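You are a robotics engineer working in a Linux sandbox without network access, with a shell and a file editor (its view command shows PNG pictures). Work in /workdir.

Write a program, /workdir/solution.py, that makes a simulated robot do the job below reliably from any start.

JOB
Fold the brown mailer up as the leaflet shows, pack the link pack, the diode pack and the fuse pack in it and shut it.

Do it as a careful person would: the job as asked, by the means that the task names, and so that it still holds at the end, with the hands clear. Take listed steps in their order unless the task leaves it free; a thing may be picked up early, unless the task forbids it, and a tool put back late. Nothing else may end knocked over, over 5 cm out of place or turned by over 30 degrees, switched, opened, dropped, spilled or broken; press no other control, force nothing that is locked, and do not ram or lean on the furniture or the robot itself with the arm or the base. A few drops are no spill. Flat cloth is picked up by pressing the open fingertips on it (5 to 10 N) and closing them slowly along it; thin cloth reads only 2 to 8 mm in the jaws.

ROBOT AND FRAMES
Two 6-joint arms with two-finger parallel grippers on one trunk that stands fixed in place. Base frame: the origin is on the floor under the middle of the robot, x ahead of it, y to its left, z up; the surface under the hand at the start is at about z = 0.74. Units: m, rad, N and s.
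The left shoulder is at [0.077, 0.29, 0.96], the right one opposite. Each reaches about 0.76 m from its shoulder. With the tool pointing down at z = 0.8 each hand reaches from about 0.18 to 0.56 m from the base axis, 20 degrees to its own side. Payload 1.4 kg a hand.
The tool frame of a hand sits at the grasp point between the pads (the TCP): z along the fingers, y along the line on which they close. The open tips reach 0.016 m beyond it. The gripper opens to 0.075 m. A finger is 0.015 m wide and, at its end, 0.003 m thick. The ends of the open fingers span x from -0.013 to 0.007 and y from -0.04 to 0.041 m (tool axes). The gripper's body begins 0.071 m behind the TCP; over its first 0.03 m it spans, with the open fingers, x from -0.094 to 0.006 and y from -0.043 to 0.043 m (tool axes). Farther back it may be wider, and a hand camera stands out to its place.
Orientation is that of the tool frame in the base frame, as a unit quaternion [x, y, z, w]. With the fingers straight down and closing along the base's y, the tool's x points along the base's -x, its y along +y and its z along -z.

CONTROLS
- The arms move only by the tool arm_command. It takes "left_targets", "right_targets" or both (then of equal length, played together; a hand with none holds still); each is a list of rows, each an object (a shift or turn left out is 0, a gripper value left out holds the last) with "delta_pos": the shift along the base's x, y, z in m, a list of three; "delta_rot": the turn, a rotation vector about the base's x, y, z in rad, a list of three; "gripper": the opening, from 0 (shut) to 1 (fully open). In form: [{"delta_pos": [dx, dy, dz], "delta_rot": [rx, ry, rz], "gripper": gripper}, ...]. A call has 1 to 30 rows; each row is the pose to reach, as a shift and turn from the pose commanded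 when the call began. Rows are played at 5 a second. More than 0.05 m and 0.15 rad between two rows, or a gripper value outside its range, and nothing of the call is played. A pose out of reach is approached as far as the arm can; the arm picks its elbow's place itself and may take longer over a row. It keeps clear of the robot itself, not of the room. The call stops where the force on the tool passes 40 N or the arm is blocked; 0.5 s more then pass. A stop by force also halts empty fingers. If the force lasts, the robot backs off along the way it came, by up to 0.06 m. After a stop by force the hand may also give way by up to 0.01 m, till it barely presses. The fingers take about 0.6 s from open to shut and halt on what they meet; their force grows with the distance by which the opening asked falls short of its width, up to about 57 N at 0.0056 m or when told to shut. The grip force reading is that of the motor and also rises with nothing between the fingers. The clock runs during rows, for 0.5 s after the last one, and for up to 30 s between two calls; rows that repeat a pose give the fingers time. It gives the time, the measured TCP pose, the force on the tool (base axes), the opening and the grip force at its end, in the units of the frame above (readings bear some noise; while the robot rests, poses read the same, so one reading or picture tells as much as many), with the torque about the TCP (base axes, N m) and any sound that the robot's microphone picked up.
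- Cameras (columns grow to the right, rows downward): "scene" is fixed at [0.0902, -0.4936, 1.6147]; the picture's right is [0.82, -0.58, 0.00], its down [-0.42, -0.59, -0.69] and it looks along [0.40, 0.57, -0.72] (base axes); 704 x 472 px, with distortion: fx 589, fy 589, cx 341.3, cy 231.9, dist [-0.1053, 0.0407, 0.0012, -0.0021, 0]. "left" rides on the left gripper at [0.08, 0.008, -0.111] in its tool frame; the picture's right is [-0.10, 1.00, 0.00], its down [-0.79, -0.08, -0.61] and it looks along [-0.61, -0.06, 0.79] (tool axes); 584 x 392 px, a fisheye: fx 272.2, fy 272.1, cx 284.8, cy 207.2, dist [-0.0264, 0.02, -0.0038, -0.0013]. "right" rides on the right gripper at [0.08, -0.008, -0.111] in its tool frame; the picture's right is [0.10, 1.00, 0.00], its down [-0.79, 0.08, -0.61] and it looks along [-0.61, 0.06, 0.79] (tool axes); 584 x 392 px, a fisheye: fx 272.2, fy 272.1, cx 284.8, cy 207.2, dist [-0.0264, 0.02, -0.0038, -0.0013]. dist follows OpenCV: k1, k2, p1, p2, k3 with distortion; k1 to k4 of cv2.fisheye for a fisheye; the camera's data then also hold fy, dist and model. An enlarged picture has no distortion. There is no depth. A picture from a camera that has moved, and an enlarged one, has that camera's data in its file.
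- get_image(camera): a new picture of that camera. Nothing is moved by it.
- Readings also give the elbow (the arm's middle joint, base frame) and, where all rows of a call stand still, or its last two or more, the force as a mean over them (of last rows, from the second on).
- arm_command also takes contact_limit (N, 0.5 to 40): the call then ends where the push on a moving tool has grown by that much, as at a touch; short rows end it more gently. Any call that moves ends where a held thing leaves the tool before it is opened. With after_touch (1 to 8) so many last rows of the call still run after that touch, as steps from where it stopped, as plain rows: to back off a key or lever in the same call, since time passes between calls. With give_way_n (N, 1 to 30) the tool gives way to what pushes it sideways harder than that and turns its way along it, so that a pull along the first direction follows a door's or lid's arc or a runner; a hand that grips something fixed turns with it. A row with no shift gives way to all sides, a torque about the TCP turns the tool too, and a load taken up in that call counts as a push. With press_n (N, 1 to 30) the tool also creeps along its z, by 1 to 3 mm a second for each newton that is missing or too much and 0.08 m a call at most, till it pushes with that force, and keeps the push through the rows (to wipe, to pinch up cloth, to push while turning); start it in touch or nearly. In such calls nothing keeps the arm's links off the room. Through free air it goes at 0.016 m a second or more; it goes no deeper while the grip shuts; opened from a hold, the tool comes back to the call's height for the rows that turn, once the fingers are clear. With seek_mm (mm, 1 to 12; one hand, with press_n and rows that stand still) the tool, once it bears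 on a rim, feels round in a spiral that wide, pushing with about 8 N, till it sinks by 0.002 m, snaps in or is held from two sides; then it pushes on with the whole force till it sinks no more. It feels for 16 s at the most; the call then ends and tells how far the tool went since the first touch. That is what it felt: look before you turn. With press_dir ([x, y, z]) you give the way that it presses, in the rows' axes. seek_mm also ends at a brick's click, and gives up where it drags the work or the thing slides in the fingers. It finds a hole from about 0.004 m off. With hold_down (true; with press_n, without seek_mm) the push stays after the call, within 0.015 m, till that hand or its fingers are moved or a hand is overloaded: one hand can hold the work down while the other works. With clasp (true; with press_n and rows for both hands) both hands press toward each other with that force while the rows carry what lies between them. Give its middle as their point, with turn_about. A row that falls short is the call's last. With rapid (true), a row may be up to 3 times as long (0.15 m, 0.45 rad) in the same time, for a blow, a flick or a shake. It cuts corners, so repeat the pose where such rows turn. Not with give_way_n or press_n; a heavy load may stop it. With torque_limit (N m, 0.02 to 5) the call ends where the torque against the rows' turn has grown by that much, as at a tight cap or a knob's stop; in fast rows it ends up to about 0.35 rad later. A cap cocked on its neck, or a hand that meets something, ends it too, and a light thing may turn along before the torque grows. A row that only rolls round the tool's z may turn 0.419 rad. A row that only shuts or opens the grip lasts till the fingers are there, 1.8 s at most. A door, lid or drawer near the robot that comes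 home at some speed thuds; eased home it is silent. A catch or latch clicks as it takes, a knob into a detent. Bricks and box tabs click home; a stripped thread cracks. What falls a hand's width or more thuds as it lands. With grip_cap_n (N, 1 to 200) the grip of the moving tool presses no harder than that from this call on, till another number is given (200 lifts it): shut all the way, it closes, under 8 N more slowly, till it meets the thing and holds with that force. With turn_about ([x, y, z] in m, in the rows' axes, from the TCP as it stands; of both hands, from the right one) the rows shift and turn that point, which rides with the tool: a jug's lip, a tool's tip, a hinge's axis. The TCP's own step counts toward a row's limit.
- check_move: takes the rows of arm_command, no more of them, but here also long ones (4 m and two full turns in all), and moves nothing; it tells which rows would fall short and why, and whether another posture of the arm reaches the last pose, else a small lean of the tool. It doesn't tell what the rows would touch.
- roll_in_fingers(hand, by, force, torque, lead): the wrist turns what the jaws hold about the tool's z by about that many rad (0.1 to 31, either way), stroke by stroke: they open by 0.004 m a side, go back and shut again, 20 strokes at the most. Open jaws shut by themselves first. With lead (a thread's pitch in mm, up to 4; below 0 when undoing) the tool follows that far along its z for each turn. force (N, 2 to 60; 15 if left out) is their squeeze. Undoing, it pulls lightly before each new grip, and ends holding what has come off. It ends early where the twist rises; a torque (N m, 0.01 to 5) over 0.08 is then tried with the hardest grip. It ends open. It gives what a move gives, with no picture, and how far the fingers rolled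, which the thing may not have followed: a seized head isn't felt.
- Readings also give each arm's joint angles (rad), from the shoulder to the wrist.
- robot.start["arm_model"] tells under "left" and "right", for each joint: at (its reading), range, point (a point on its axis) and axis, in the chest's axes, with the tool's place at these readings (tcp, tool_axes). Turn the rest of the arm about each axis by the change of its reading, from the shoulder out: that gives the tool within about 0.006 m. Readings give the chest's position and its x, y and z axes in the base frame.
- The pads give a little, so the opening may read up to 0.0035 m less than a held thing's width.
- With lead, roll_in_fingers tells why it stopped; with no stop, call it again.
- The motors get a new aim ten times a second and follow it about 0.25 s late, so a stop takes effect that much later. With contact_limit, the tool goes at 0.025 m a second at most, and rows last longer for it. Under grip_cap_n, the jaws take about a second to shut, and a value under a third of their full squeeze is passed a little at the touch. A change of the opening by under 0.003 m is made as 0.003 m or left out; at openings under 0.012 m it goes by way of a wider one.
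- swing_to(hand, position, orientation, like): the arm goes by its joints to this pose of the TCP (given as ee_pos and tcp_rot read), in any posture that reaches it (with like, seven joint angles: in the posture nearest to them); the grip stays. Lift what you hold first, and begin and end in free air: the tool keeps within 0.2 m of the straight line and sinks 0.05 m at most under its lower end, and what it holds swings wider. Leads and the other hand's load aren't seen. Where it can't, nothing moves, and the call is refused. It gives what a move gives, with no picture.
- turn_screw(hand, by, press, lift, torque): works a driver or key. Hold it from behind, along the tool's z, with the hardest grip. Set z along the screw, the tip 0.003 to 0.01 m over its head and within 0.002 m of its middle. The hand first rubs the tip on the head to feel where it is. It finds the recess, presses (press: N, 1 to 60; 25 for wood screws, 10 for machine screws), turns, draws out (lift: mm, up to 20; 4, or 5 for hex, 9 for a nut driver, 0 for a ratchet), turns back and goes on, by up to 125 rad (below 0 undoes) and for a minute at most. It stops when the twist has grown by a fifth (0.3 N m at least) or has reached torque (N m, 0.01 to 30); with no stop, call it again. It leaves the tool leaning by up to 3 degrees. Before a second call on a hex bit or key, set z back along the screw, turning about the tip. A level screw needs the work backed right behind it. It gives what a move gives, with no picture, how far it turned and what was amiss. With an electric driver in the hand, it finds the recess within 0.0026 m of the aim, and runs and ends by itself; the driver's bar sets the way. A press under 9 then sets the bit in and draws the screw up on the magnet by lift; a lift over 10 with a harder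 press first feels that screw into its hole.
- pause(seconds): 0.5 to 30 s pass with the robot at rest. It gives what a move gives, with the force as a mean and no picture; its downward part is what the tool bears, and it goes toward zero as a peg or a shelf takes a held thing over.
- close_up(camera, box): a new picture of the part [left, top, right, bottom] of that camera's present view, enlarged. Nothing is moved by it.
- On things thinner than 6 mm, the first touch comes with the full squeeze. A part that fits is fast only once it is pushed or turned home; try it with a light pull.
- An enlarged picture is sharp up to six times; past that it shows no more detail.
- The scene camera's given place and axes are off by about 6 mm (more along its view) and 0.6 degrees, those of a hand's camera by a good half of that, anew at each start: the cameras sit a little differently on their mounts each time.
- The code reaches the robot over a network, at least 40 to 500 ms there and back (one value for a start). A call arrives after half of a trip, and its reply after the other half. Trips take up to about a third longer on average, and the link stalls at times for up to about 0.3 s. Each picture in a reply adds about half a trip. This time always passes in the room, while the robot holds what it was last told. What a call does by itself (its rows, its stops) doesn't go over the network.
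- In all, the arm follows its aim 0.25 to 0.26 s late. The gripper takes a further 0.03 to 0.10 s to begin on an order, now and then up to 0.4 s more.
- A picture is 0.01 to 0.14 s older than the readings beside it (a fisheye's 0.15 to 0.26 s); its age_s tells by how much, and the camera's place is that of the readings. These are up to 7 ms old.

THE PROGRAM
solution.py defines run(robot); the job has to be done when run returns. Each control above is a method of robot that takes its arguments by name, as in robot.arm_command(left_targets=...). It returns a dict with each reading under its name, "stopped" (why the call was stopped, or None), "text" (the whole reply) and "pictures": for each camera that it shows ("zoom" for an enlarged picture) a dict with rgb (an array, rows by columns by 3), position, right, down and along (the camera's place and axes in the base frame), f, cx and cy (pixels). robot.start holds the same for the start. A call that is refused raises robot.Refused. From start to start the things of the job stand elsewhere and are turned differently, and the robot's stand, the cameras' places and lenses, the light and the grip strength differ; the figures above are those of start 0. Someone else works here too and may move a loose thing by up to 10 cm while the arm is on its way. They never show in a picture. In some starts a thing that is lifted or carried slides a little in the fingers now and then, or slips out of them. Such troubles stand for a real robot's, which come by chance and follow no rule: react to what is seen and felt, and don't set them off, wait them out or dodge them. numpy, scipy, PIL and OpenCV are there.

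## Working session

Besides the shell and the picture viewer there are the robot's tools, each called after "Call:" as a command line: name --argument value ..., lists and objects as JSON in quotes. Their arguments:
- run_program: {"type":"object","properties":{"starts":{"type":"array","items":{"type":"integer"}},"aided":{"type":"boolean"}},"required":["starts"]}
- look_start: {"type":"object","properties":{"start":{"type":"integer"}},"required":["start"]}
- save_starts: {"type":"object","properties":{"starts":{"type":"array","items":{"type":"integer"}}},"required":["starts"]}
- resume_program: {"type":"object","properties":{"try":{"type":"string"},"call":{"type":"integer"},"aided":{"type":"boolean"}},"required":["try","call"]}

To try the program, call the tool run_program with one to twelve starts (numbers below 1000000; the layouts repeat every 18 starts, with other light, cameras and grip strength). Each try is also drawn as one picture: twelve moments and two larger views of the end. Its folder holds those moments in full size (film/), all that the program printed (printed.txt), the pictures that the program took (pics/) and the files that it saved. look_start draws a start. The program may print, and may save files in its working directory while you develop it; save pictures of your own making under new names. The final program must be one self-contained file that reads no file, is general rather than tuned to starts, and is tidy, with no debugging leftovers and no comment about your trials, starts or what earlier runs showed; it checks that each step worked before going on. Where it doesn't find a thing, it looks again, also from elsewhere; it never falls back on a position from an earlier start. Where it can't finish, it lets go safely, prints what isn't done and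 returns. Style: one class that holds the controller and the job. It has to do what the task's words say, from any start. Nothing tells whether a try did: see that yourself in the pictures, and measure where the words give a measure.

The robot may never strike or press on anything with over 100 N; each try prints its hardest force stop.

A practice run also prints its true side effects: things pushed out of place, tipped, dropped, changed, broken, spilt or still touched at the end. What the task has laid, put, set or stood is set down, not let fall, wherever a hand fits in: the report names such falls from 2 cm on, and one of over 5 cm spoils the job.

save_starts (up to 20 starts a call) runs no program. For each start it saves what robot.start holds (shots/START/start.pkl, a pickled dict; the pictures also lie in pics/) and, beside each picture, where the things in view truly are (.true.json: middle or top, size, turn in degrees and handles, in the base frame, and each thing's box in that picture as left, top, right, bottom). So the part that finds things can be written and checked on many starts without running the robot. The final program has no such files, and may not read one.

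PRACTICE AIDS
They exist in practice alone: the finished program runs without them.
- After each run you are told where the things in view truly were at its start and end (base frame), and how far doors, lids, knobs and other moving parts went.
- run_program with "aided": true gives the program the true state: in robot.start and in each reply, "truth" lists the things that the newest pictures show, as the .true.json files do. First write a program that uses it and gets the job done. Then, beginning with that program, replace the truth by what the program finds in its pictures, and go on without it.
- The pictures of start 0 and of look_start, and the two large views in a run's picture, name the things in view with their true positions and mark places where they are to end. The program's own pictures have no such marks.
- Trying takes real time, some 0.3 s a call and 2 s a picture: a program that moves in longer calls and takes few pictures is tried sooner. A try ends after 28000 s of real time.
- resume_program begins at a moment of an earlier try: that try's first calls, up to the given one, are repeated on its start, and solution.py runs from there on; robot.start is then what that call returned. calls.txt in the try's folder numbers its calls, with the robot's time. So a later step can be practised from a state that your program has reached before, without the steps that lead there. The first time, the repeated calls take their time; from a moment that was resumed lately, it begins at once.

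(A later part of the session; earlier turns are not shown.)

Call:
run_program --starts '[164,173,122]' --aided true

```text
start 164: the program ran to its end; ended at 85 s after 39 calls; force stops 0; side effects: none; picture: runs/090_start164/film.png
truly, at the start (base frame, m): brown mailer middle [0.419, 0.091, 0.741], turned -120.0 degrees; link pack middle [0.435, -0.182, 0.748], turned 157.0 degrees; brown mailer inside top [0.422, 0.089, 0.743], turned -120.0 degrees; diode pack middle [0.638, -0.166, 0.748], turned 0.0 degrees; fuse pack middle [0.706, 0.369, 0.748], turned -11.0 degrees; brown mailer left front ear middle [0.404, 0.243, 0.741], turned to -0.0 degrees (shut 90.0, open 0.0); two-stud strip middle [0.36, -0.355, 0.745], turned -5.0 degrees; brown mailer front wall middle [0.342, 0.134, 0.741], turned to 0.0 degrees (shut 90.0, open 0.0); beige fuse middle [0.415, -0.665, 0.745], turned -2.0 degrees; orange riser middle [0.45, -0.35, 0.745], turned -86.0 degrees; brown mailer left outer wall middle [0.486, 0.209, 0.741], turned to -0.0 degrees (shut 90.0, open 0.0); three-stud strip middle [0.4, -0.3, 0.745], turned 1.0 degrees; brown mailer left wall top middle [0.504, 0.24, 0.741], turned to 0.0 degrees (shut 90.0, open 0.0); blue switch module middle [0.41, -0.72, 0.745], turned 3.0 degrees; brown mailer left inner wall middle [0.521, 0.271, 0.741], turned to 0.0 degrees (shut 90.0, open 0.0); brown mailer right front ear middle [0.281, 0.025, 0.741], turned to -0.0 degrees (shut 90.0, open 0.0)
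truly, at the end (base frame, m): brown mailer middle [0.419, 0.091, 0.741], turned -120.0 degrees; link pack middle [0.435, -0.182, 0.748], turned 157.0 degrees; brown mailer inside top [0.422, 0.089, 0.743], turned -120.0 degrees; diode pack middle [0.638, -0.166, 0.748], turned 0.0 degrees; fuse pack middle [0.617, 0.349, 0.748], turned -14.0 degrees; brown mailer right inner wall middle [0.317, -0.09, 0.741], turned to 0.0 degrees (shut 90.0, open 0.0); brown mailer right wall top middle [0.334, -0.059, 0.741], turned to 0.0 degrees (shut 90.0, open 0.0); brown mailer right outer wall middle [0.352, -0.028, 0.741], turned to -0.0 degrees (shut 90.0, open 0.0); brown mailer right back ear middle [0.433, -0.061, 0.741], turned to 0.0 degrees (shut 90.0, open 0.0); brown mailer left front ear middle [0.404, 0.243, 0.741], turned to -0.0 degrees (shut 90.0, open 0.0); brown mailer right front ear middle [0.281, 0.025, 0.741], turned to -0.0 degrees (shut 90.0, open 0.0); four-stud strip middle [0.38, -0.25, 0.745], turned -3.0 degrees; brown mailer front wall middle [0.342, 0.134, 0.741], turned to 0.0 degrees (shut 90.0, open 0.0); brown mailer right lid wing middle [0.515, -0.098, 0.741], turned to 0.0 degrees (shut 90.0, open 0.0); brown mailer left outer wall middle [0.486, 0.209, 0.741], turned to -0.0 degrees (shut 90.0, open 0.0); brown mailer left wall top middle [0.504, 0.24, 0.741], turned to 0.0 degrees (shut 90.0, open 0.0)
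truly, parts that move: brown mailer left front ear turns from 90 (shut) to 0 (open) degrees: -0 at the start, -0 to -0 on the way, -0 at the end; brown mailer front wall turns from 90 (shut) to 0 (open) degrees: 0 at the start, 0 to 0 on the way, 0 at the end; brown mailer left outer wall turns from 90 (shut) to 0 (open) degrees: -0 at the start, -0 to -0 on the way, -0 at the end; brown mailer left wall top turns from 90 (shut) to 0 (open) degrees: 0 at the start, 0 to 0 on the way, 0 at the end; brown mailer left inner wall turns from 90 (shut) to 0 (open) degrees: 0 at the start, 0 to 0 on the way, 0 at the end; brown mailer right front ear turns from 90 (shut) to 0 (open) degrees: -0 at the start, -0 to -0 on the way, -0 at the end; brown mailer right inner wall turns from 90 (shut) to 0 (open) degrees: 0 at the start, 0 to 0 on the way, 0 at the end; brown mailer right wall top turns from 90 (shut) to 0 (open) degrees: 0 at the start, 0 to 0 on the way, 0 at the end
END find the blank 39 85  box(0,0)0

start 173: the program ran to its end; ended at 128 s after 57 calls; force stops 0; side effects: none; picture: runs/090_start173/film.png
truly, at the start (base frame, m): brown mailer middle [0.438, 0.084, 0.741], turned -86.0 degrees; link pack middle [0.678, -0.249, 0.748], turned 169.0 degrees; brown mailer inside top [0.442, 0.084, 0.743], turned -86.0 degrees; diode pack middle [0.614, -0.136, 0.748], turned 16.0 degrees; fuse pack middle [0.699, 0.289, 0.748], turned -158.0 degrees; brown mailer right inner wall middle [0.453, -0.123, 0.741], turned to 0.0 degrees (shut 90.0, open 0.0); brown mailer right front ear middle [0.36, -0.047, 0.741], turned to -0.0 degrees (shut 90.0, open 0.0); brown mailer right wall top middle [0.451, -0.088, 0.741], turned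 to 0.0 degrees (shut 90.0, open 0.0); brown mailer right outer wall middle [0.448, -0.052, 0.741], turned to -0.0 degrees (shut 90.0, open 0.0); four-stud strip middle [0.43, -0.3, 0.745], turned -3.0 degrees; brown mailer left front ear middle [0.342, 0.202, 0.741], turned to -0.0 degrees (shut 90.0, open 0.0); brown mailer front wall middle [0.35, 0.077, 0.741], turned to 0.0 degrees (shut 90.0, open 0.0); three-stud strip middle [0.45, -0.35, 0.745], turned 1.0 degrees; brown mailer left outer wall middle [0.429, 0.219, 0.741], turned to -0.0 degrees (shut 90.0, open 0.0); brown mailer right back ear middle [0.535, -0.035, 0.741], turned to 0.0 degrees (shut 90.0, open 0.0); brown mailer left wall top middle [0.426, 0.255, 0.741], turned to 0.0 degrees (shut 90.0, open 0.0)
truly, at the end (base frame, m): brown mailer middle [0.438, 0.084, 0.741], turned -86.0 degrees; link pack middle [0.617, -0.242, 0.748], turned 170.0 degrees; brown mailer inside top [0.442, 0.084, 0.743], turned -86.0 degrees; diode pack middle [0.614, -0.136, 0.748], turned 16.0 degrees; fuse pack middle [0.619, 0.296, 0.748], turned -157.0 degrees; brown mailer left front ear middle [0.342, 0.202, 0.741], turned to -0.0 degrees (shut 90.0, open 0.0); brown mailer left wall top middle [0.426, 0.255, 0.741], turned to 0.0 degrees (shut 90.0, open 0.0); brown mailer left inner wall middle [0.424, 0.29, 0.741], turned to 0.0 degrees (shut 90.0, open 0.0); brown mailer left outer wall middle [0.429, 0.219, 0.741], turned to -0.0 degrees (shut 90.0, open 0.0); brown mailer right front ear middle [0.36, -0.047, 0.741], turned to -0.0 degrees (shut 90.0, open 0.0); brown mailer right inner wall middle [0.453, -0.123, 0.741], turned to 0.0 degrees (shut 90.0, open 0.0); brown mailer right wall top middle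 [0.451, -0.088, 0.741], turned to 0.0 degrees (shut 90.0, open 0.0); brown mailer right outer wall middle [0.448, -0.052, 0.741], turned to -0.0 degrees (shut 90.0, open 0.0); four-stud strip middle [0.43, -0.3, 0.745], turned -3.0 degrees; brown mailer front wall middle [0.35, 0.077, 0.741], turned to 0.0 degrees (shut 90.0, open 0.0); brown mailer left back ear middle [0.517, 0.214, 0.741], turned to 0.0 degrees (shut 90.0, open 0.0)
truly, parts that move: brown mailer right inner wall turns from 90 (shut) to 0 (open) degrees: 0 at the start, 0 to 0 on the way, 0 at the end; brown mailer right front ear turns from 90 (shut) to 0 (open) degrees: -0 at the start, -0 to -0 on the way, -0 at the end; brown mailer right wall top turns from 90 (shut) to 0 (open) degrees: 0 at the start, 0 to 0 on the way, 0 at the end; brown mailer right outer wall turns from 90 (shut) to 0 (open) degrees: -0 at the start, -0 to -0 on the way, -0 at the end; brown mailer left front ear turns from 90 (shut) to 0 (open) degrees: -0 at the start, -0 to -0 on the way, -0 at the end; brown mailer front wall turns from 90 (shut) to 0 (open) degrees: 0 at the start, 0 to 0 on the way, 0 at the end; brown mailer left outer wall turns from 90 (shut) to 0 (open) degrees: -0 at the start, -0 to -0 on the way, -0 at the end; brown mailer right back ear turns from 90 (shut) to 0 (open) degrees: 0 at the start, 0 to 0 on the way, 0 at the end
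END find the blank 57 127  box(0,-0)0

start 122: the program ran to its end; ended at 84 s after 48 calls; force stops 0; side effects: none; picture: runs/090_start122/film.png
truly, at the start (base frame, m): brown mailer middle [0.408, 0.047, 0.741], turned -87.0 degrees; link pack middle [0.554, -0.221, 0.748], turned 10.0 degrees; brown mailer inside top [0.412, 0.047, 0.743], turned -87.0 degrees; diode pack middle [0.682, -0.205, 0.748], turned 91.0 degrees; fuse pack middle [0.583, 0.293, 0.748], turned -79.0 degrees; brown mailer left front ear middle [0.314, 0.167, 0.741], turned to -0.0 degrees (shut 90.0, open 0.0); brown mailer front wall middle [0.32, 0.042, 0.741], turned to 0.0 degrees (shut 90.0, open 0.0); brown mailer left outer wall middle [0.401, 0.183, 0.741], turned to -0.0 degrees (shut 90.0, open 0.0); two-stud strip middle [0.36, -0.405, 0.745], turned -5.0 degrees; brown mailer left wall top middle [0.399, 0.219, 0.741], turned to 0.0 degrees (shut 90.0, open 0.0); brown mailer left inner wall middle [0.397, 0.254, 0.741], turned to 0.0 degrees (shut 90.0, open 0.0); three-stud strip middle [0.4, -0.35, 0.745], turned 1.0 degrees; brown mailer left back ear middle [0.489, 0.177, 0.741], turned to 0.0 degrees (shut 90.0, open 0.0); orange riser middle [0.45, -0.4, 0.745], turned -86.0 degrees; four-stud strip middle [0.38, -0.3, 0.745], turned -3.0 degrees; brown mailer back wall middle [0.497, 0.052, 0.741], turned to -0.0 degrees (shut 90.0, open 0.0)
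truly, at the end (base frame, m): brown mailer middle [0.408, 0.047, 0.741], turned -87.0 degrees; link pack middle [0.518, -0.23, 0.748], turned 26.0 degrees; brown mailer inside top [0.412, 0.047, 0.743], turned -87.0 degrees; diode pack middle [0.534, -0.152, 0.748], turned 98.0 degrees; fuse pack middle [0.583, 0.293, 0.748], turned -79.0 degrees; brown mailer left front ear middle [0.314, 0.167, 0.741], turned to -0.0 degrees (shut 90.0, open 0.0); brown mailer left outer wall middle [0.401, 0.183, 0.741], turned to -0.0 degrees (shut 90.0, open 0.0); brown mailer left wall top middle [0.399, 0.219, 0.741], turned to 0.0 degrees (shut 90.0, open 0.0); brown mailer right front ear middle [0.328, -0.083, 0.741], turned to -0.0 degrees (shut 90.0, open 0.0); brown mailer left inner wall middle [0.397, 0.254, 0.741], turned to 0.0 degrees (shut 90.0, open 0.0); brown mailer right inner wall middle [0.42, -0.16, 0.741], turned to 0.0 degrees (shut 90.0, open 0.0); brown mailer right wall top middle [0.418, -0.124, 0.741], turned to 0.0 degrees (shut 90.0, open 0.0); brown mailer right outer wall middle [0.416, -0.089, 0.741], turned to -0.0 degrees (shut 90.0, open 0.0); four-stud strip middle [0.38, -0.3, 0.745], turned -3.0 degrees; brown mailer front wall middle [0.32, 0.042, 0.741], turned to 0.0 degrees (shut 90.0, open 0.0); brown mailer left back ear middle [0.489, 0.177, 0.741], turned to 0.0 degrees (shut 90.0, open 0.0)
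truly, parts that move: brown mailer left front ear turns from 90 (shut) to 0 (open) degrees: -0 at the start, -0 to -0 on the way, -0 at the end; brown mailer front wall turns from 90 (shut) to 0 (open) degrees: 0 at the start, 0 to 0 on the way, 0 at the end; brown mailer left outer wall turns from 90 (shut) to 0 (open) degrees: -0 at the start, -0 to -0 on the way, -0 at the end; brown mailer left wall top turns from 90 (shut) to 0 (open) degrees: 0 at the start, 0 to 0 on the way, 0 at the end; brown mailer left inner wall turns from 90 (shut) to 0 (open) degrees: 0 at the start, 0 to 0 on the way, 0 at the end; brown mailer left back ear turns from 90 (shut) to 0 (open) degrees: 0 at the start, 0 to 0 on the way, 0 at the end; brown mailer back wall turns from 90 (shut) to 0 (open) degrees: -0 at the start, -0 to -0 on the way, -0 at the end; brown mailer right front ear turns from 90 (shut) to 0 (open) degrees: -0 at the start, -0 to -0 on the way, -0 at the end
END find the blank 48 84  box(0,0)-0
```

```bash
cd /workdir; cat src/*.py > solution.py; for s in 164 173 122; do echo $s; sed -n '/survey \[/,$p' runs/090_start$s/log.txt | cut -c1-200; done
```

```text
164
  survey [  0.419   0.091 -29.633] {'link pack': [0.434, -0.179, -24.0], 'diode pack': [0.638, -0.164, -3.0], 'fuse pack': [0.707, 0.368, -6.0]}
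  site [0.364 0.09  0.   ]
OUT fuse pack (np.float64(0.74173866691713), array([0.09, 0.02]))
  slide fuse pack [ 0.707  0.368 -6.   ] left [0.09 0.02]
  22 t45 hover L(675,372,82)e(-5,1,-5)g0.0f[0,1,2] box(0,0)0 
  pack fuse pack [  0.705   0.373 -12.   ] true (array([0.705, 0.37 , 0.748]), -11.0, 0, '(111,384,8)')
  24 t49 drag L(676,379,16)e(-2,1,-1)g0.0f[-6,-2,8] box(0,0)0 
  25 t52 drag L(767,399,16)e(-1,1,-1)g0.0f[-9,-1,6] [fuse(769,381,748)-14,0] box(0,0)0 
  26 t54 drag L(767,399,16)e(-0,1,-1)g0.0f[5,-1,1] box(0,0)0 
  27 t55 drag L(768,398,16)e(1,-1,-1)g0.0f[9,0,-2] box(0,0)0 
  28 t58 drag L(769,399,75)e(2,1,-0)g0.0f[10,1,-4] box(0,0)0 
  30 t62 rest L(-48,208,146)e(2,-2,6)g0.0f[4,1,1] box(0,0)0 
  pack fuse pack [  0.77    0.385 -18.   ] true (array([0.768, 0.383, 0.748]), -14.0, 0, '(159,426,8)')
PLAN 9.319914162694948 ((np.float64(-0.152), np.float64(-0.032)), 45, array([0.638, 0.47 , 0.853]))
  slide fuse pack [  0.77    0.385 -18.   ] left [-0.152 -0.032]
  31 t67 hover L(743,392,91)e(-0,-0,4)g0.0f[0,1,3] box(0,0)0 
  pack fuse pack [  0.767   0.384 -15.   ] true (array([0.768, 0.383, 0.748]), -14.0, 0, '(159,426,8)')
  33 t70 drag L(737,392,14)e(-4,2,-3)g0.0f[-12,0,6] box(0,0)0 
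  34 t75 drag L(587,360,17)e(-1,2,0)g0.0f[6,0,0] [fuse(620,350,748)-14,0] box(0,0)0 
  35 t76 drag L(584,359,16)e(-3,1,-1)g0.0f[5,0,-1] [fuse(617,349,748)-14,0] box(0,0)0 
  36 t78 drag L(584,359,16)e(-4,1,-1)g0.0f[-3,0,4] box(0,0)0 
  37 t80 drag L(585,358,79)e(1,-1,2)g0.0f[-1,1,-3] box(0,0)0 
  39 t85 rest L(-48,209,146)e(2,-1,6)g0.0f[4,-1,1] box(0,0)0 
  pack fuse pack [  0.619   0.35  -15.   ] true (array([0.616, 0.35 , 0.748]), -14.0, 0, '(44,322,8)')
END find the blank 39 84.7  box(0,0)0 
173
  survey [0.437 0.082 3.837] {'link pack': [0.68, -0.253, -12.0], 'diode pack': [0.613, -0.139, 15.0], 'fuse pack': [0.701, 0.288, 24.0]}
  site [0.38  0.045 0.   ]
OUT link pack (np.float64(0.7204252216573215), array([ 0.1 , -0.01]))
  slide link pack [  0.68   -0.253 -12.   ] right [ 0.1  -0.01]
  22 t43 hover R(648,253,84)e(-3,2,-3)g0.0f[0,-1,3] box(0,-0)0 
  pack link pack [  0.675  -0.253 -12.   ] true (array([ 0.678, -0.252,  0.748]), 169.0, 0, '(217,-349,8)')
  24 t47 drag R(645,254,18)e(-1,4,1)g0.0f[-4,1,7] box(0,-0)0 
  25 t50 drag R(746,257,18)e(-1,-3,1)g0.0f[-9,0,7] [link(777,-252,748)169,0] box(0,-0)0 
  26 t52 drag R(747,259,17)e(1,-8,0)g0.0f[9,-2,-2] box(0,-0)0 
  27 t53 drag R(745,263,18)e(1,-9,1)g0.0f[9,-2,-1] box(0,-0)0 
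  28 t55 drag R(744,261,78)e(-1,-2,-0)g0.0f[7,0,-3] box(0,-0)0 
  30 t60 rest R(-45,210,144)e(5,0,4)g0.0f[5,-1,1] box(0,-0)0 
  pack link pack [ 0.775 -0.256 -9.   ] true (array([ 0.775, -0.257,  0.748]), 170.0, 0, '(314,-361,8)')
PLAN 9.611992509360547 ((np.float64(-0.16), np.float64(0.008)), 45, array([ 0.656, -0.35 ,  0.853]))
  slide link pack [ 0.775 -0.256 -9.   ] right [-0.16   0.008]
  31 t64 hover R(747,264,91)e(0,9,4)g0.0f[1,-1,3] box(0,-0)0 
  pack link pack [ 0.773 -0.258 -9.   ] true (array([ 0.775, -0.257,  0.748]), 170.0, 0, '(314,-361,8)')
  33 t68 drag R(742,261,17)e(-2,5,0)g0.0f[-10,2,7] box(0,-0)0 
  34 t73 drag R(583,253,17)e(-1,4,0)g0.0f[6,0,-1] [link(618,-242,748)170,0] box(0,-0)0 
  35 t74 drag R(582,252,17)e(-1,3,-0)g0.0f[6,0,-1] box(0,-0)0 
  36 t76 drag R(582,253,17)e(-0,3,0)g0.0f[5,-1,-1] box(0,-0)0 
  37 t78 drag R(584,255,83)e(2,2,6)g0.0f[1,-1,-2] box(0,-0)0 
  39 t83 rest R(-47,208,145)e(3,-2,5)g0.0f[4,-2,0] box(0,-0)0 
  pack link pack [ 0.617 -0.245 -9.   ] true (array([ 0.617, -0.244,  0.748]), 170.0, 0, '(157,-338,8)')
OUT fuse pack (np.float64(0.7413265137576025), array([ 0.1 , -0.01]))
  slide fuse pack [ 0.701  0.288 24.   ] left [ 0.1  -0.01]
  40 t87 hover L(674,278,85)e(-2,1,-2)g0.0f[1,-1,3] box(0,-0)0 
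  pack fuse pack [ 0.697  0.288 21.   ] true (array([0.7  , 0.286, 0.748]), -158.0, 0, '(276,186,8)')
  42 t91 drag L(670,278,17)e(-2,-0,-0)g0.0f[-6,0,7] box(0,-0)0 
  43 t94 drag L(771,265,17)e(-1,-3,-0)g0.0f[-11,0,6] [fuse(800,277,748)-157,0] box(0,-0)0 
  44 t96 drag L(771,265,17)e(1,-5,-0)g0.0f[8,-2,-1] box(0,-0)0 
  45 t97 drag L(771,266,16)e(1,-8,-1)g0.0f[11,-2,-2] box(0,-0)0 
  46 t99 drag L(770,262,74)e(-1,-3,-2)g0.0f[9,-1,-4] box(0,-0)0 
  48 t104 rest L(-46,211,145)e(4,1,5)g0.0f[4,-1,1] box(0,-0)0 
  pack fuse pack [ 0.799  0.272 21.   ] true (array([0.801, 0.275, 0.748]), -157.0, 0, '(376,168,8)')
PLAN 11.081660525390696 ((np.float64(-0.184), np.float64(0.016)), 52, array([0.67 , 0.355, 0.841]))
  slide fuse pack [ 0.799  0.272 21.   ] left [-0.184  0.016]
  49 t109 hover L(772,261,90)e(-1,-1,3)g0.0f[1,-1,3] box(0,-0)0 
  pack fuse pack [ 0.797  0.276 21.   ] true (array([0.801, 0.275, 0.748]), -157.0, 0, '(376,168,8)')
  51 t112 drag L(772,263,17)e(0,-2,-0)g0.0f[-12,1,6] box(0,-0)0 
  52 t118 drag L(587,284,17)e(-1,2,-0)g0.0f[5,0,-1] [fuse(619,296,748)-157,0] box(0,-0)0 
  53 t119 drag L(587,283,17)e(-2,6,-0)g0.0f[-4,2,7] box(0,-0)0 
  54 t120 drag L(587,283,17)e(-3,10,-0)g0.0f[-5,2,7] box(0,-0)0 
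  55 t123 drag L(588,284,79)e(1,1,3)g0.0f[0,-1,-4] box(0,-0)0 
  57 t127 rest L(-52,210,145)e(-2,-0,5)g0.0f[3,-2,0] box(0,-0)0 
  pack fuse pack [ 0.62   0.295 21.   ] true (array([0.62 , 0.293, 0.748]), -157.0, 0, '(197,199,8)')
END find the blank 57 127.4  box(0,-0)0 
122
  survey [0.415 0.048 3.253] {'link pack': [0.562, -0.219, 9.0], 'diode pack': [0.691, -0.202, -90.0], 'fuse pack': [0.59, 0.295, -81.0]}
  site [0.38  0.055 0.   ]
OUT diode pack (np.float64(0.7042423233518422), array([ 0.07, -0.03]))
  slide diode pack [  0.691  -0.202 -90.   ] right [ 0.07 -0.03]
  22 t36 hover R(685,219,88)e(-1,1,1)g0.0f[-1,-1,3] box(0,0)-0 
  pack diode pack [ 0.689 -0.205 87.   ] true (array([ 0.691, -0.202,  0.748]), 91.0, 0, '(262,-266,8)')
  24 t39 drag R(681,222,17)e(-1,2,0)g0.0f[-6,2,6] box(0,0)-0 
  25 t42 drag R(752,248,17)e(0,-2,-0)g0.0f[-9,1,5] [diod(748,-231,748)96,0] box(0,0)-0 
  26 t42 drag R(752,248,16)e(1,-6,-1)g0.0f[8,-3,-1] box(0,0)-0 
  27 t43 drag R(752,249,17)e(2,-9,0)g0.0f[9,-3,-2] box(0,0)-0 
  28 t45 drag R(753,247,77)e(1,-2,-0)g0.0f[6,0,-3] box(0,0)-0 
  30 t50 rest R(-48,212,144)e(2,2,4)g0.0f[4,-1,1] box(0,0)-0 
  pack diode pack [  0.754  -0.23  -84.   ] true (array([ 0.757, -0.228,  0.748]), 96.0, 0, '(326,-295,8)')
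PLAN 22.61080782964243 ((np.float64(-0.2), np.float64(0.096)), 45, array([ 0.662, -0.329,  0.853]))
  slide diode pack [  0.754  -0.23  -84.   ] right [-0.2    0.096]
  31 t54 hover R(750,238,88)e(2,7,1)g0.0f[-1,0,2] box(0,0)-0 
  pack diode pack [  0.754  -0.233 -84.   ] true (array([ 0.757, -0.228,  0.748]), 96.0, 0, '(326,-295,8)')
  33 t56 drag R(747,237,17)e(-1,4,-0)g0.0f[-7,0,4] box(0,0)-0 
  34 t62 drag R(550,139,17)e(1,2,-0)g0.0f[5,0,-1] [link(518,-222,748)32,0] [diod(555,-135,748)97,0] box(0,0)-0 
  35 t63 drag R(547,141,16)e(1,1,-1)g0.0f[5,-2,-1] [diod(551,-136,748)97,0] box(0,0)-0 
  36 t64 drag R(548,141,17)e(1,1,0)g0.0f[2,-1,0] box(0,0)-0 
  37 t66 drag R(549,138,79)e(1,-3,2)g0.0f[-1,0,-3] box(0,0)-0 
  39 t70 rest R(-47,211,145)e(3,1,5)g0.0f[4,-1,1] box(0,0)-0 
  pack diode pack [  0.559  -0.133 -84.   ] true (array([ 0.56 , -0.134,  0.748]), 97.0, 0, '(134,-190,8)')
PLAN 3.157645091403745 ((np.float64(-0.016), np.float64(-0.016)), 20, array([ 0.436, -0.174,  0.854]))
  slide diode pack [  0.559  -0.133 -84.   ] right [-0.016 -0.016]
  40 t73 hover R(560,135,88)e(1,2,1)g0.0f[0,0,3] box(0,0)-0 
  pack diode pack [  0.558  -0.135 -81.   ] true (array([ 0.56 , -0.134,  0.748]), 97.0, 0, '(134,-190,8)')
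  42 t76 drag R(555,136,17)e(-3,0,-0)g0.0f[2,-1,8] box(0,0)-0 
  43 t77 drag R(544,148,17)e(2,-4,0)g0.0f[8,-4,2] [link(518,-227,748)28,0] [diod(540,-148,748)98,0] box(0,0)-0 
  44 t78 drag R(539,152,18)e(2,-4,1)g0.0f[8,-2,2] [link(518,-230,748)26,0] [diod(534,-152,748)98,0] box(0,0)-0 
  45 t79 drag R(538,152,17)e(2,-4,0)g0.0f[7,-3,1] box(0,0)-0 
  46 t81 drag R(538,152,77)e(-1,-0,-1)g0.0f[0,0,-2] box(0,0)-0 
  48 t84 rest R(-49,211,143)e(1,1,3)g0.0f[5,-1,2] box(0,0)-0 
  pack diode pack [  0.542  -0.151 -81.   ] true (array([ 0.543, -0.15 ,  0.748]), 98.0, 0, '(117,-205,8)')
END find the blank 48 83.5  box(0,0)-0 
```

```bash
cd /workdir && cat src/*.py | cmp - solution.py && echo same && cp -r src src_091 && wc -l solution.py && awk 'length>120' solution.py | wc -l && python3 -m pyflakes solution.py 2>&1 | head; diff solution_089.py.txt solution.py
```

```text
same
1865 solution.py
4
python3.13: No module named pyflakes
651c651
< # Where the fingers come down to the table: at the side flaps' ends, and to fork up the right wing.
---
> # The room that the work takes on the table: about the blank and, for the open fingers, about a pack.
654a655
> FINGER_ROOM = rectangle(-.018, .018, -.046, .046)
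1105c1106
<             plans = [(*self.plan_slide(name, room), name) for name in PACKS if crowding[name] > 3]
---
>             plans = [(*self.plan_slide(name, room, 5), name) for name in PACKS if crowding[name] > 3]
1124,1125c1125,1149
<     def plan_slide(self, name, room):
<         """Cost and way (hand, fingertip pose, shift) of the best slide of a pack off these cells and into reach."""
---
>     def is_hemmed_in(self, pack):
>         """Whether the open fingers would come down on something beside a pack."""
>         return (drawn(placed([FINGER_ROOM], *pack[:3])) * self.obstacles).sum() > 2
> 
>     def presses(self, pack):
>         """The base-frame poses, best first, in which the shut fingertips reach a pack's top."""
>         x, y, yaw, size = pack
>         hand = self.hand_for(y)
>         heading = np.arctan2(y - SHOULDER[hand][1], x - SHOULDER[hand][0]) / DEG
>         safe = np.maximum(0, np.array(size[:2]) / 2 - [.014, .017])
>         near_end = placed([np.clip(-.1 * turn(Z, heading - yaw)[:2, 0], -safe, safe)], x, y, yaw)[0]
> 
>         def in_reach(spots, turns):
>             poses = [on_table(*spot, heading) @ upright([0, 0, size[2]], *turned) for spot in spots for turned in turns]
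>             return [T for T in poses if self.reachable(hand, T) and self.reachable(hand, shifted(T, z=.07))]
> 
>         # With its camera turned aside, the hand can lean more and so reaches further.
>         return (in_reach([(x, y), near_end], [(0, lean) for lean in (10, 20, 0, 30, 38, -10, 45)])
>                 or in_reach([near_end], [(SIGN[hand] * aside, lean) for lean in (45, 52, 60) for aside in (-90, 90)]))
> 
>     def plan_slide(self, name, room, unreached):
>         """Cost and way (hand, fingertip pose, shift) of the best slide of a pack off these cells.
> 
>         unreached is the cost of leaving the pack where it cannot be grasped.
>         """
1137,1144c1161
<         heading = np.arctan2(y - SHOULDER[hand][1], x - SHOULDER[hand][0]) / DEG
<         safe = np.maximum(0, np.array(size[:2]) / 2 - [.014, .017])
<         near_end = placed([np.clip(-.1 * turn(Z, heading - yaw)[:2, 0], -safe, safe)], x, y, yaw)[0]
<         presses = [on_table(*spot, heading) @ upright([0, 0, size[2]], 0, lean)
<                    for spot in ((x, y), near_end) for lean in (10, 20, 0, 30, 38, -10, 45)]
<         presses = [T for T in presses if self.reachable(hand, T) and self.reachable(hand, shifted(T, z=.07))]
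<         unreached = 5 if room.any() else 100
<         best = (np.inf, None)
---
>         presses, best = self.presses(self.packs[name]), (np.inf, None)
1196c1213
<         for _ in range(10):
---
>         for trial in range(10):
1203a1221,1225
>             if grasp is None or (trial < 5 and self.is_hemmed_in(self.packs[name])):
>                 way = self.plan_slide(name, grown(self.obstacles, .028), 100)[1]
>                 if way is not None:
>                     self.slide(name, *way)
>                     continue
1205,1209c1227
<                 way = self.plan_slide(name, np.zeros(GRID.shape[:2]))[1]
<                 if way is None:
<                     break
<                 self.slide(name, *way)
<                 continue
---
>                 break
```

```bash
cd /workdir && (timeout 150 python3 dev/dry3.py 2 2>&1 | tail -15); cat src/*.py | cmp - solution.py && echo same
```

```text
  slide diode pack [ 0.64 -0.17  0.  ] [-0.032 -0.024] right lean 30
  slide link pack [  0.44  -0.18 157.  ] [ 0.048 -0.032] right lean 10
  site [0.364 0.09 ]
  !! fold the right back ear call 79 table right -5.99 row 1/6
  slide link pack [  0.48  -0.21 157.  ] [0.    0.032] right lean 10
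  slide fuse pack [  0.71   0.37 -11.  ] [-0.088 -0.024] left lean 45
t 734 calls 283
same
```

Call:
run_program --starts '[176,177,178,179,181,182,184,186,187,191,192,203]' --aided false

```text
start 176: the program ran to its end; ended at 825 s after 401 calls; force stops 0; side effects: none; picture: runs/091_start176/film.png
truly, at the start (base frame, m): brown mailer middle [0.408, 0.047, 0.741], turned -87.0 degrees; link pack middle [0.554, -0.221, 0.748], turned 10.0 degrees; brown mailer inside top [0.412, 0.047, 0.743], turned -87.0 degrees; diode pack middle [0.682, -0.205, 0.748], turned 91.0 degrees; fuse pack middle [0.583, 0.293, 0.748], turned -79.0 degrees; brown mailer right inner wall middle [0.42, -0.16, 0.741], turned to 0.0 degrees (shut 90.0, open 0.0); brown mailer right wall top middle [0.418, -0.124, 0.741], turned to 0.0 degrees (shut 90.0, open 0.0); brown mailer right front ear middle [0.328, -0.083, 0.741], turned to -0.0 degrees (shut 90.0, open 0.0); brown mailer right outer wall middle [0.416, -0.089, 0.741], turned to -0.0 degrees (shut 90.0, open 0.0); four-stud strip middle [0.38, -0.3, 0.745], turned -3.0 degrees; brown mailer left front ear middle [0.314, 0.167, 0.741], turned to -0.0 degrees (shut 90.0, open 0.0); brown mailer left outer wall middle [0.401, 0.183, 0.741], turned to -0.0 degrees (shut 90.0, open 0.0); brown mailer front wall middle [0.32, 0.042, 0.741], turned to 0.0 degrees (shut 90.0, open 0.0); brown mailer left wall top middle [0.399, 0.219, 0.741], turned to 0.0 degrees (shut 90.0, open 0.0); brown mailer right back ear middle [0.503, -0.073, 0.741], turned to 0.0 degrees (shut 90.0, open 0.0); three-stud strip middle [0.4, -0.35, 0.745], turned 1.0 degrees
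truly, at the end (base frame, m): brown mailer right wall top middle [0.373, -0.063, 0.807], turned to 87.2 degrees (shut 90.0, open 0.0); brown mailer right outer wall middle [0.373, -0.066, 0.774], turned to 89.6 degrees (shut 90.0, open 0.0); brown mailer right lid wing middle [0.374, -0.055, 0.78], turned to 89.1 degrees (shut 90.0, open 0.0); brown mailer left wall top middle [0.375, 0.138, 0.807], turned to 89.5 degrees (shut 90.0, open 0.0); brown mailer right inner wall middle [0.373, -0.059, 0.775], turned to 92.2 degrees (shut 90.0, open 0.0); brown mailer left outer wall middle [0.375, 0.141, 0.774], turned to 89.6 degrees (shut 90.0, open 0.0); brown mailer left inner wall middle [0.375, 0.134, 0.775], turned to 89.9 degrees (shut 90.0, open 0.0); brown mailer left lid wing middle [0.376, 0.128, 0.78], turned to 93.7 degrees (shut 90.0, open 0.0); four-stud strip middle [0.38, -0.3, 0.745], turned -3.0 degrees; brown mailer lid middle [0.374, 0.038, 0.804], turned to 91.0 degrees (shut 90.0, open 0.0); brown mailer front wall middle [0.317, 0.038, 0.774], turned to 89.3 degrees (shut 90.0, open 0.0); brown mailer tuck flap middle [0.32, 0.038, 0.773], turned to 88.6 degrees (shut 90.0, open 0.0); three-stud strip middle [0.4, -0.35, 0.745], turned 1.0 degrees; two-stud strip middle [0.36, -0.405, 0.745], turned -5.0 degrees; five-stud strip middle [0.55, -0.315, 0.745], turned 2.0 degrees; orange riser middle [0.45, -0.4, 0.745], turned -86.0 degrees
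truly, parts that move: brown mailer right inner wall turns from 90 (shut) to 0 (open) degrees: 0 at the start, 0 to 138 on the way, 92.2 at the end; brown mailer right wall top turns from 90 (shut) to 0 (open) degrees: 0 at the start, -0.9 to 87.9 on the way, 87.2 at the end; brown mailer right front ear turns from 90 (shut) to 0 (open) degrees: -0 at the start, -28.2 to 149.3 on the way, 89.5 at the end; brown mailer right outer wall turns from 90 (shut) to 0 (open) degrees: -0 at the start, -0.1 to 90.4 on the way, 89.6 at the end; brown mailer left front ear turns from 90 (shut) to 0 (open) degrees: -0 at the start, -28.2 to 149.8 on the way, 89.5 at the end; brown mailer left outer wall turns from 90 (shut) to 0 (open) degrees: -0 at the start, -0.2 to 90.4 on the way, 89.6 at the end; brown mailer front wall turns from 90 (shut) to 0 (open) degrees: 0 at the start, 0 to 147.2 on the way, 89.3 at the end; brown mailer left wall top turns from 90 (shut) to 0 (open) degrees: 0 at the start, -0.8 to 91.4 on the way, 89.5 at the end
Setback: the front did not stay folded

start 177: the program ran to its end; ended at 775 s after 380 calls; force stops 0; side effects: none; picture: runs/091_start177/film.png
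truly, at the start (base frame, m): brown mailer middle [0.333, 0.048, 0.741], turned -81.0 degrees; link pack middle [0.463, -0.242, 0.748], turned 7.0 degrees; brown mailer inside top [0.337, 0.049, 0.743], turned -81.0 degrees; diode pack middle [0.559, -0.167, 0.748], turned -103.0 degrees; fuse pack middle [0.443, 0.308, 0.748], turned -17.0 degrees; brown mailer left outer wall middle [0.312, 0.182, 0.741], turned to -0.0 degrees (shut 90.0, open 0.0); two-stud strip middle [0.26, -0.405, 0.745], turned -5.0 degrees; brown mailer left front ear middle [0.227, 0.158, 0.741], turned to -0.0 degrees (shut 90.0, open 0.0); brown mailer left wall top middle [0.306, 0.218, 0.741], turned to 0.0 degrees (shut 90.0, open 0.0); brown mailer front wall middle [0.245, 0.034, 0.741], turned to 0.0 degrees (shut 90.0, open 0.0); orange riser middle [0.35, -0.4, 0.745], turned -86.0 degrees; brown mailer left back ear middle [0.4, 0.185, 0.741], turned to 0.0 degrees (shut 90.0, open 0.0); three-stud strip middle [0.3, -0.35, 0.745], turned 1.0 degrees; brown mailer left inner wall middle [0.3, 0.252, 0.741], turned to 0.0 degrees (shut 90.0, open 0.0); brown mailer back wall middle [0.421, 0.062, 0.741], turned to -0.0 degrees (shut 90.0, open 0.0); four-stud strip middle [0.28, -0.3, 0.745], turned -3.0 degrees
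truly, at the end (base frame, m): brown mailer right wall top middle [0.391, -0.023, 0.807], turned to 89.5 degrees (shut 90.0, open 0.0); brown mailer left wall top middle [0.395, 0.177, 0.807], turned to 84.6 degrees (shut 90.0, open 0.0); brown mailer right outer wall middle [0.391, -0.027, 0.774], turned to 89.6 degrees (shut 90.0, open 0.0); brown mailer right lid wing middle [0.392, -0.015, 0.78], turned to 91.2 degrees (shut 90.0, open 0.0); brown mailer right inner wall middle [0.391, -0.019, 0.775], turned to 89.9 degrees (shut 90.0, open 0.0); brown mailer left outer wall middle [0.395, 0.18, 0.774], turned to 89.6 degrees (shut 90.0, open 0.0); brown mailer left inner wall middle [0.394, 0.173, 0.775], turned to 94.7 degrees (shut 90.0, open 0.0); brown mailer left lid wing middle [0.396, 0.169, 0.78], turned to 90.0 degrees (shut 90.0, open 0.0); brown mailer lid middle [0.393, 0.077, 0.804], turned to 91.3 degrees (shut 90.0, open 0.0); four-stud strip middle [0.28, -0.3, 0.745], turned -3.0 degrees; brown mailer front wall middle [0.336, 0.078, 0.774], turned to 89.2 degrees (shut 90.0, open 0.0); brown mailer tuck flap middle [0.339, 0.078, 0.773], turned to 88.3 degrees (shut 90.0, open 0.0); brown mailer back wall middle [0.449, 0.076, 0.774], turned to 91.1 degrees (shut 90.0, open 0.0); five-stud strip middle [0.45, -0.315, 0.745], turned 2.0 degrees; three-stud strip middle [0.3, -0.35, 0.745], turned 1.0 degrees; orange riser middle [0.35, -0.4, 0.745], turned -86.0 degrees
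truly, parts that move: brown mailer left outer wall turns from 90 (shut) to 0 (open) degrees: -0 at the start, -0.1 to 90.4 on the way, 89.6 at the end; brown mailer left front ear turns from 90 (shut) to 0 (open) degrees: -0 at the start, -26.1 to 150.7 on the way, 89.5 at the end; brown mailer left wall top turns from 90 (shut) to 0 (open) degrees: 0 at the start, -0.5 to 85.7 on the way, 84.6 at the end; brown mailer front wall turns from 90 (shut) to 0 (open) degrees: 0 at the start, 0 to 145.9 on the way, 89.2 at the end; brown mailer left back ear turns from 90 (shut) to 0 (open) degrees: 0 at the start, 0 to 151.5 on the way, 89.5 at the end; brown mailer left inner wall turns from 90 (shut) to 0 (open) degrees: 0 at the start, 0 to 137.4 on the way, 94.7 at the end; brown mailer back wall turns from 90 (shut) to 0 (open) degrees: -0 at the start, -0.1 to 91.2 on the way, 91.1 at the end; brown mailer right front ear turns from 90 (shut) to 0 (open) degrees: -0 at the start, -26.1 to 150 on the way, 89.5 at the end

start 178: the program ran to its end; ended at 895 s after 389 calls; force stops 0; side effects: none; picture: runs/091_start178/film.png
truly, at the start (base frame, m): brown mailer middle [0.376, 0.082, 0.741], turned -103.0 degrees; link pack middle [0.329, -0.274, 0.748], turned 164.0 degrees; brown mailer inside top [0.38, 0.081, 0.743], turned -103.0 degrees; diode pack middle [0.473, -0.193, 0.748], turned 22.0 degrees; fuse pack middle [0.615, 0.227, 0.748], turned 175.0 degrees; brown mailer left front ear middle [0.32, 0.223, 0.741], turned to -0.0 degrees (shut 90.0, open 0.0); brown mailer left outer wall middle [0.407, 0.214, 0.741], turned to -0.0 degrees (shut 90.0, open 0.0); brown mailer left wall top middle [0.416, 0.249, 0.741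], turned to 0.0 degrees (shut 90.0, open 0.0); brown mailer front wall middle [0.29, 0.102, 0.741], turned to 0.0 degrees (shut 90.0, open 0.0); two-stud strip middle [0.31, -0.455, 0.745], turned -5.0 degrees; brown mailer left inner wall middle [0.424, 0.283, 0.741], turned to 0.0 degrees (shut 90.0, open 0.0); brown mailer left back ear middle [0.49, 0.183, 0.741], turned to 0.0 degrees (shut 90.0, open 0.0); three-stud strip middle [0.35, -0.4, 0.745], turned 1.0 degrees; four-stud strip middle [0.33, -0.35, 0.745], turned -3.0 degrees; brown mailer back wall middle [0.463, 0.061, 0.741], turned to -0.0 degrees (shut 90.0, open 0.0); orange riser middle [0.4, -0.45, 0.745], turned -86.0 degrees
truly, at the end (base frame, m): brown mailer right wall top middle [0.4, -0.06, 0.807], turned to 86.6 degrees (shut 90.0, open 0.0); brown mailer left wall top middle [0.396, 0.14, 0.807], turned to 86.9 degrees (shut 90.0, open 0.0); brown mailer right outer wall middle [0.4, -0.063, 0.774], turned to 89.6 degrees (shut 90.0, open 0.0); brown mailer right lid wing middle [0.401, -0.052, 0.78], turned to 89.1 degrees (shut 90.0, open 0.0); brown mailer right inner wall middle [0.4, -0.056, 0.775], turned to 92.8 degrees (shut 90.0, open 0.0); brown mailer left outer wall middle [0.396, 0.144, 0.774], turned to 89.6 degrees (shut 90.0, open 0.0); brown mailer left inner wall middle [0.396, 0.137, 0.775], turned to 92.5 degrees (shut 90.0, open 0.0); brown mailer left lid wing middle [0.397, 0.131, 0.78], turned to 92.2 degrees (shut 90.0, open 0.0); brown mailer lid middle [0.398, 0.04, 0.804], turned to 91.3 degrees (shut 90.0, open 0.0); brown mailer front wall middle [0.341, 0.039, 0.774], turned to 89.3 degrees (shut 90.0, open 0.0); brown mailer tuck flap middle [0.344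, 0.039, 0.773], turned to 88.3 degrees (shut 90.0, open 0.0); four-stud strip middle [0.33, -0.35, 0.745], turned -3.0 degrees; three-stud strip middle [0.35, -0.4, 0.745], turned 1.0 degrees; five-stud strip middle [0.5, -0.365, 0.745], turned 2.0 degrees; orange riser middle [0.4, -0.45, 0.745], turned -86.0 degrees; two-stud strip middle [0.31, -0.455, 0.745], turned -5.0 degrees
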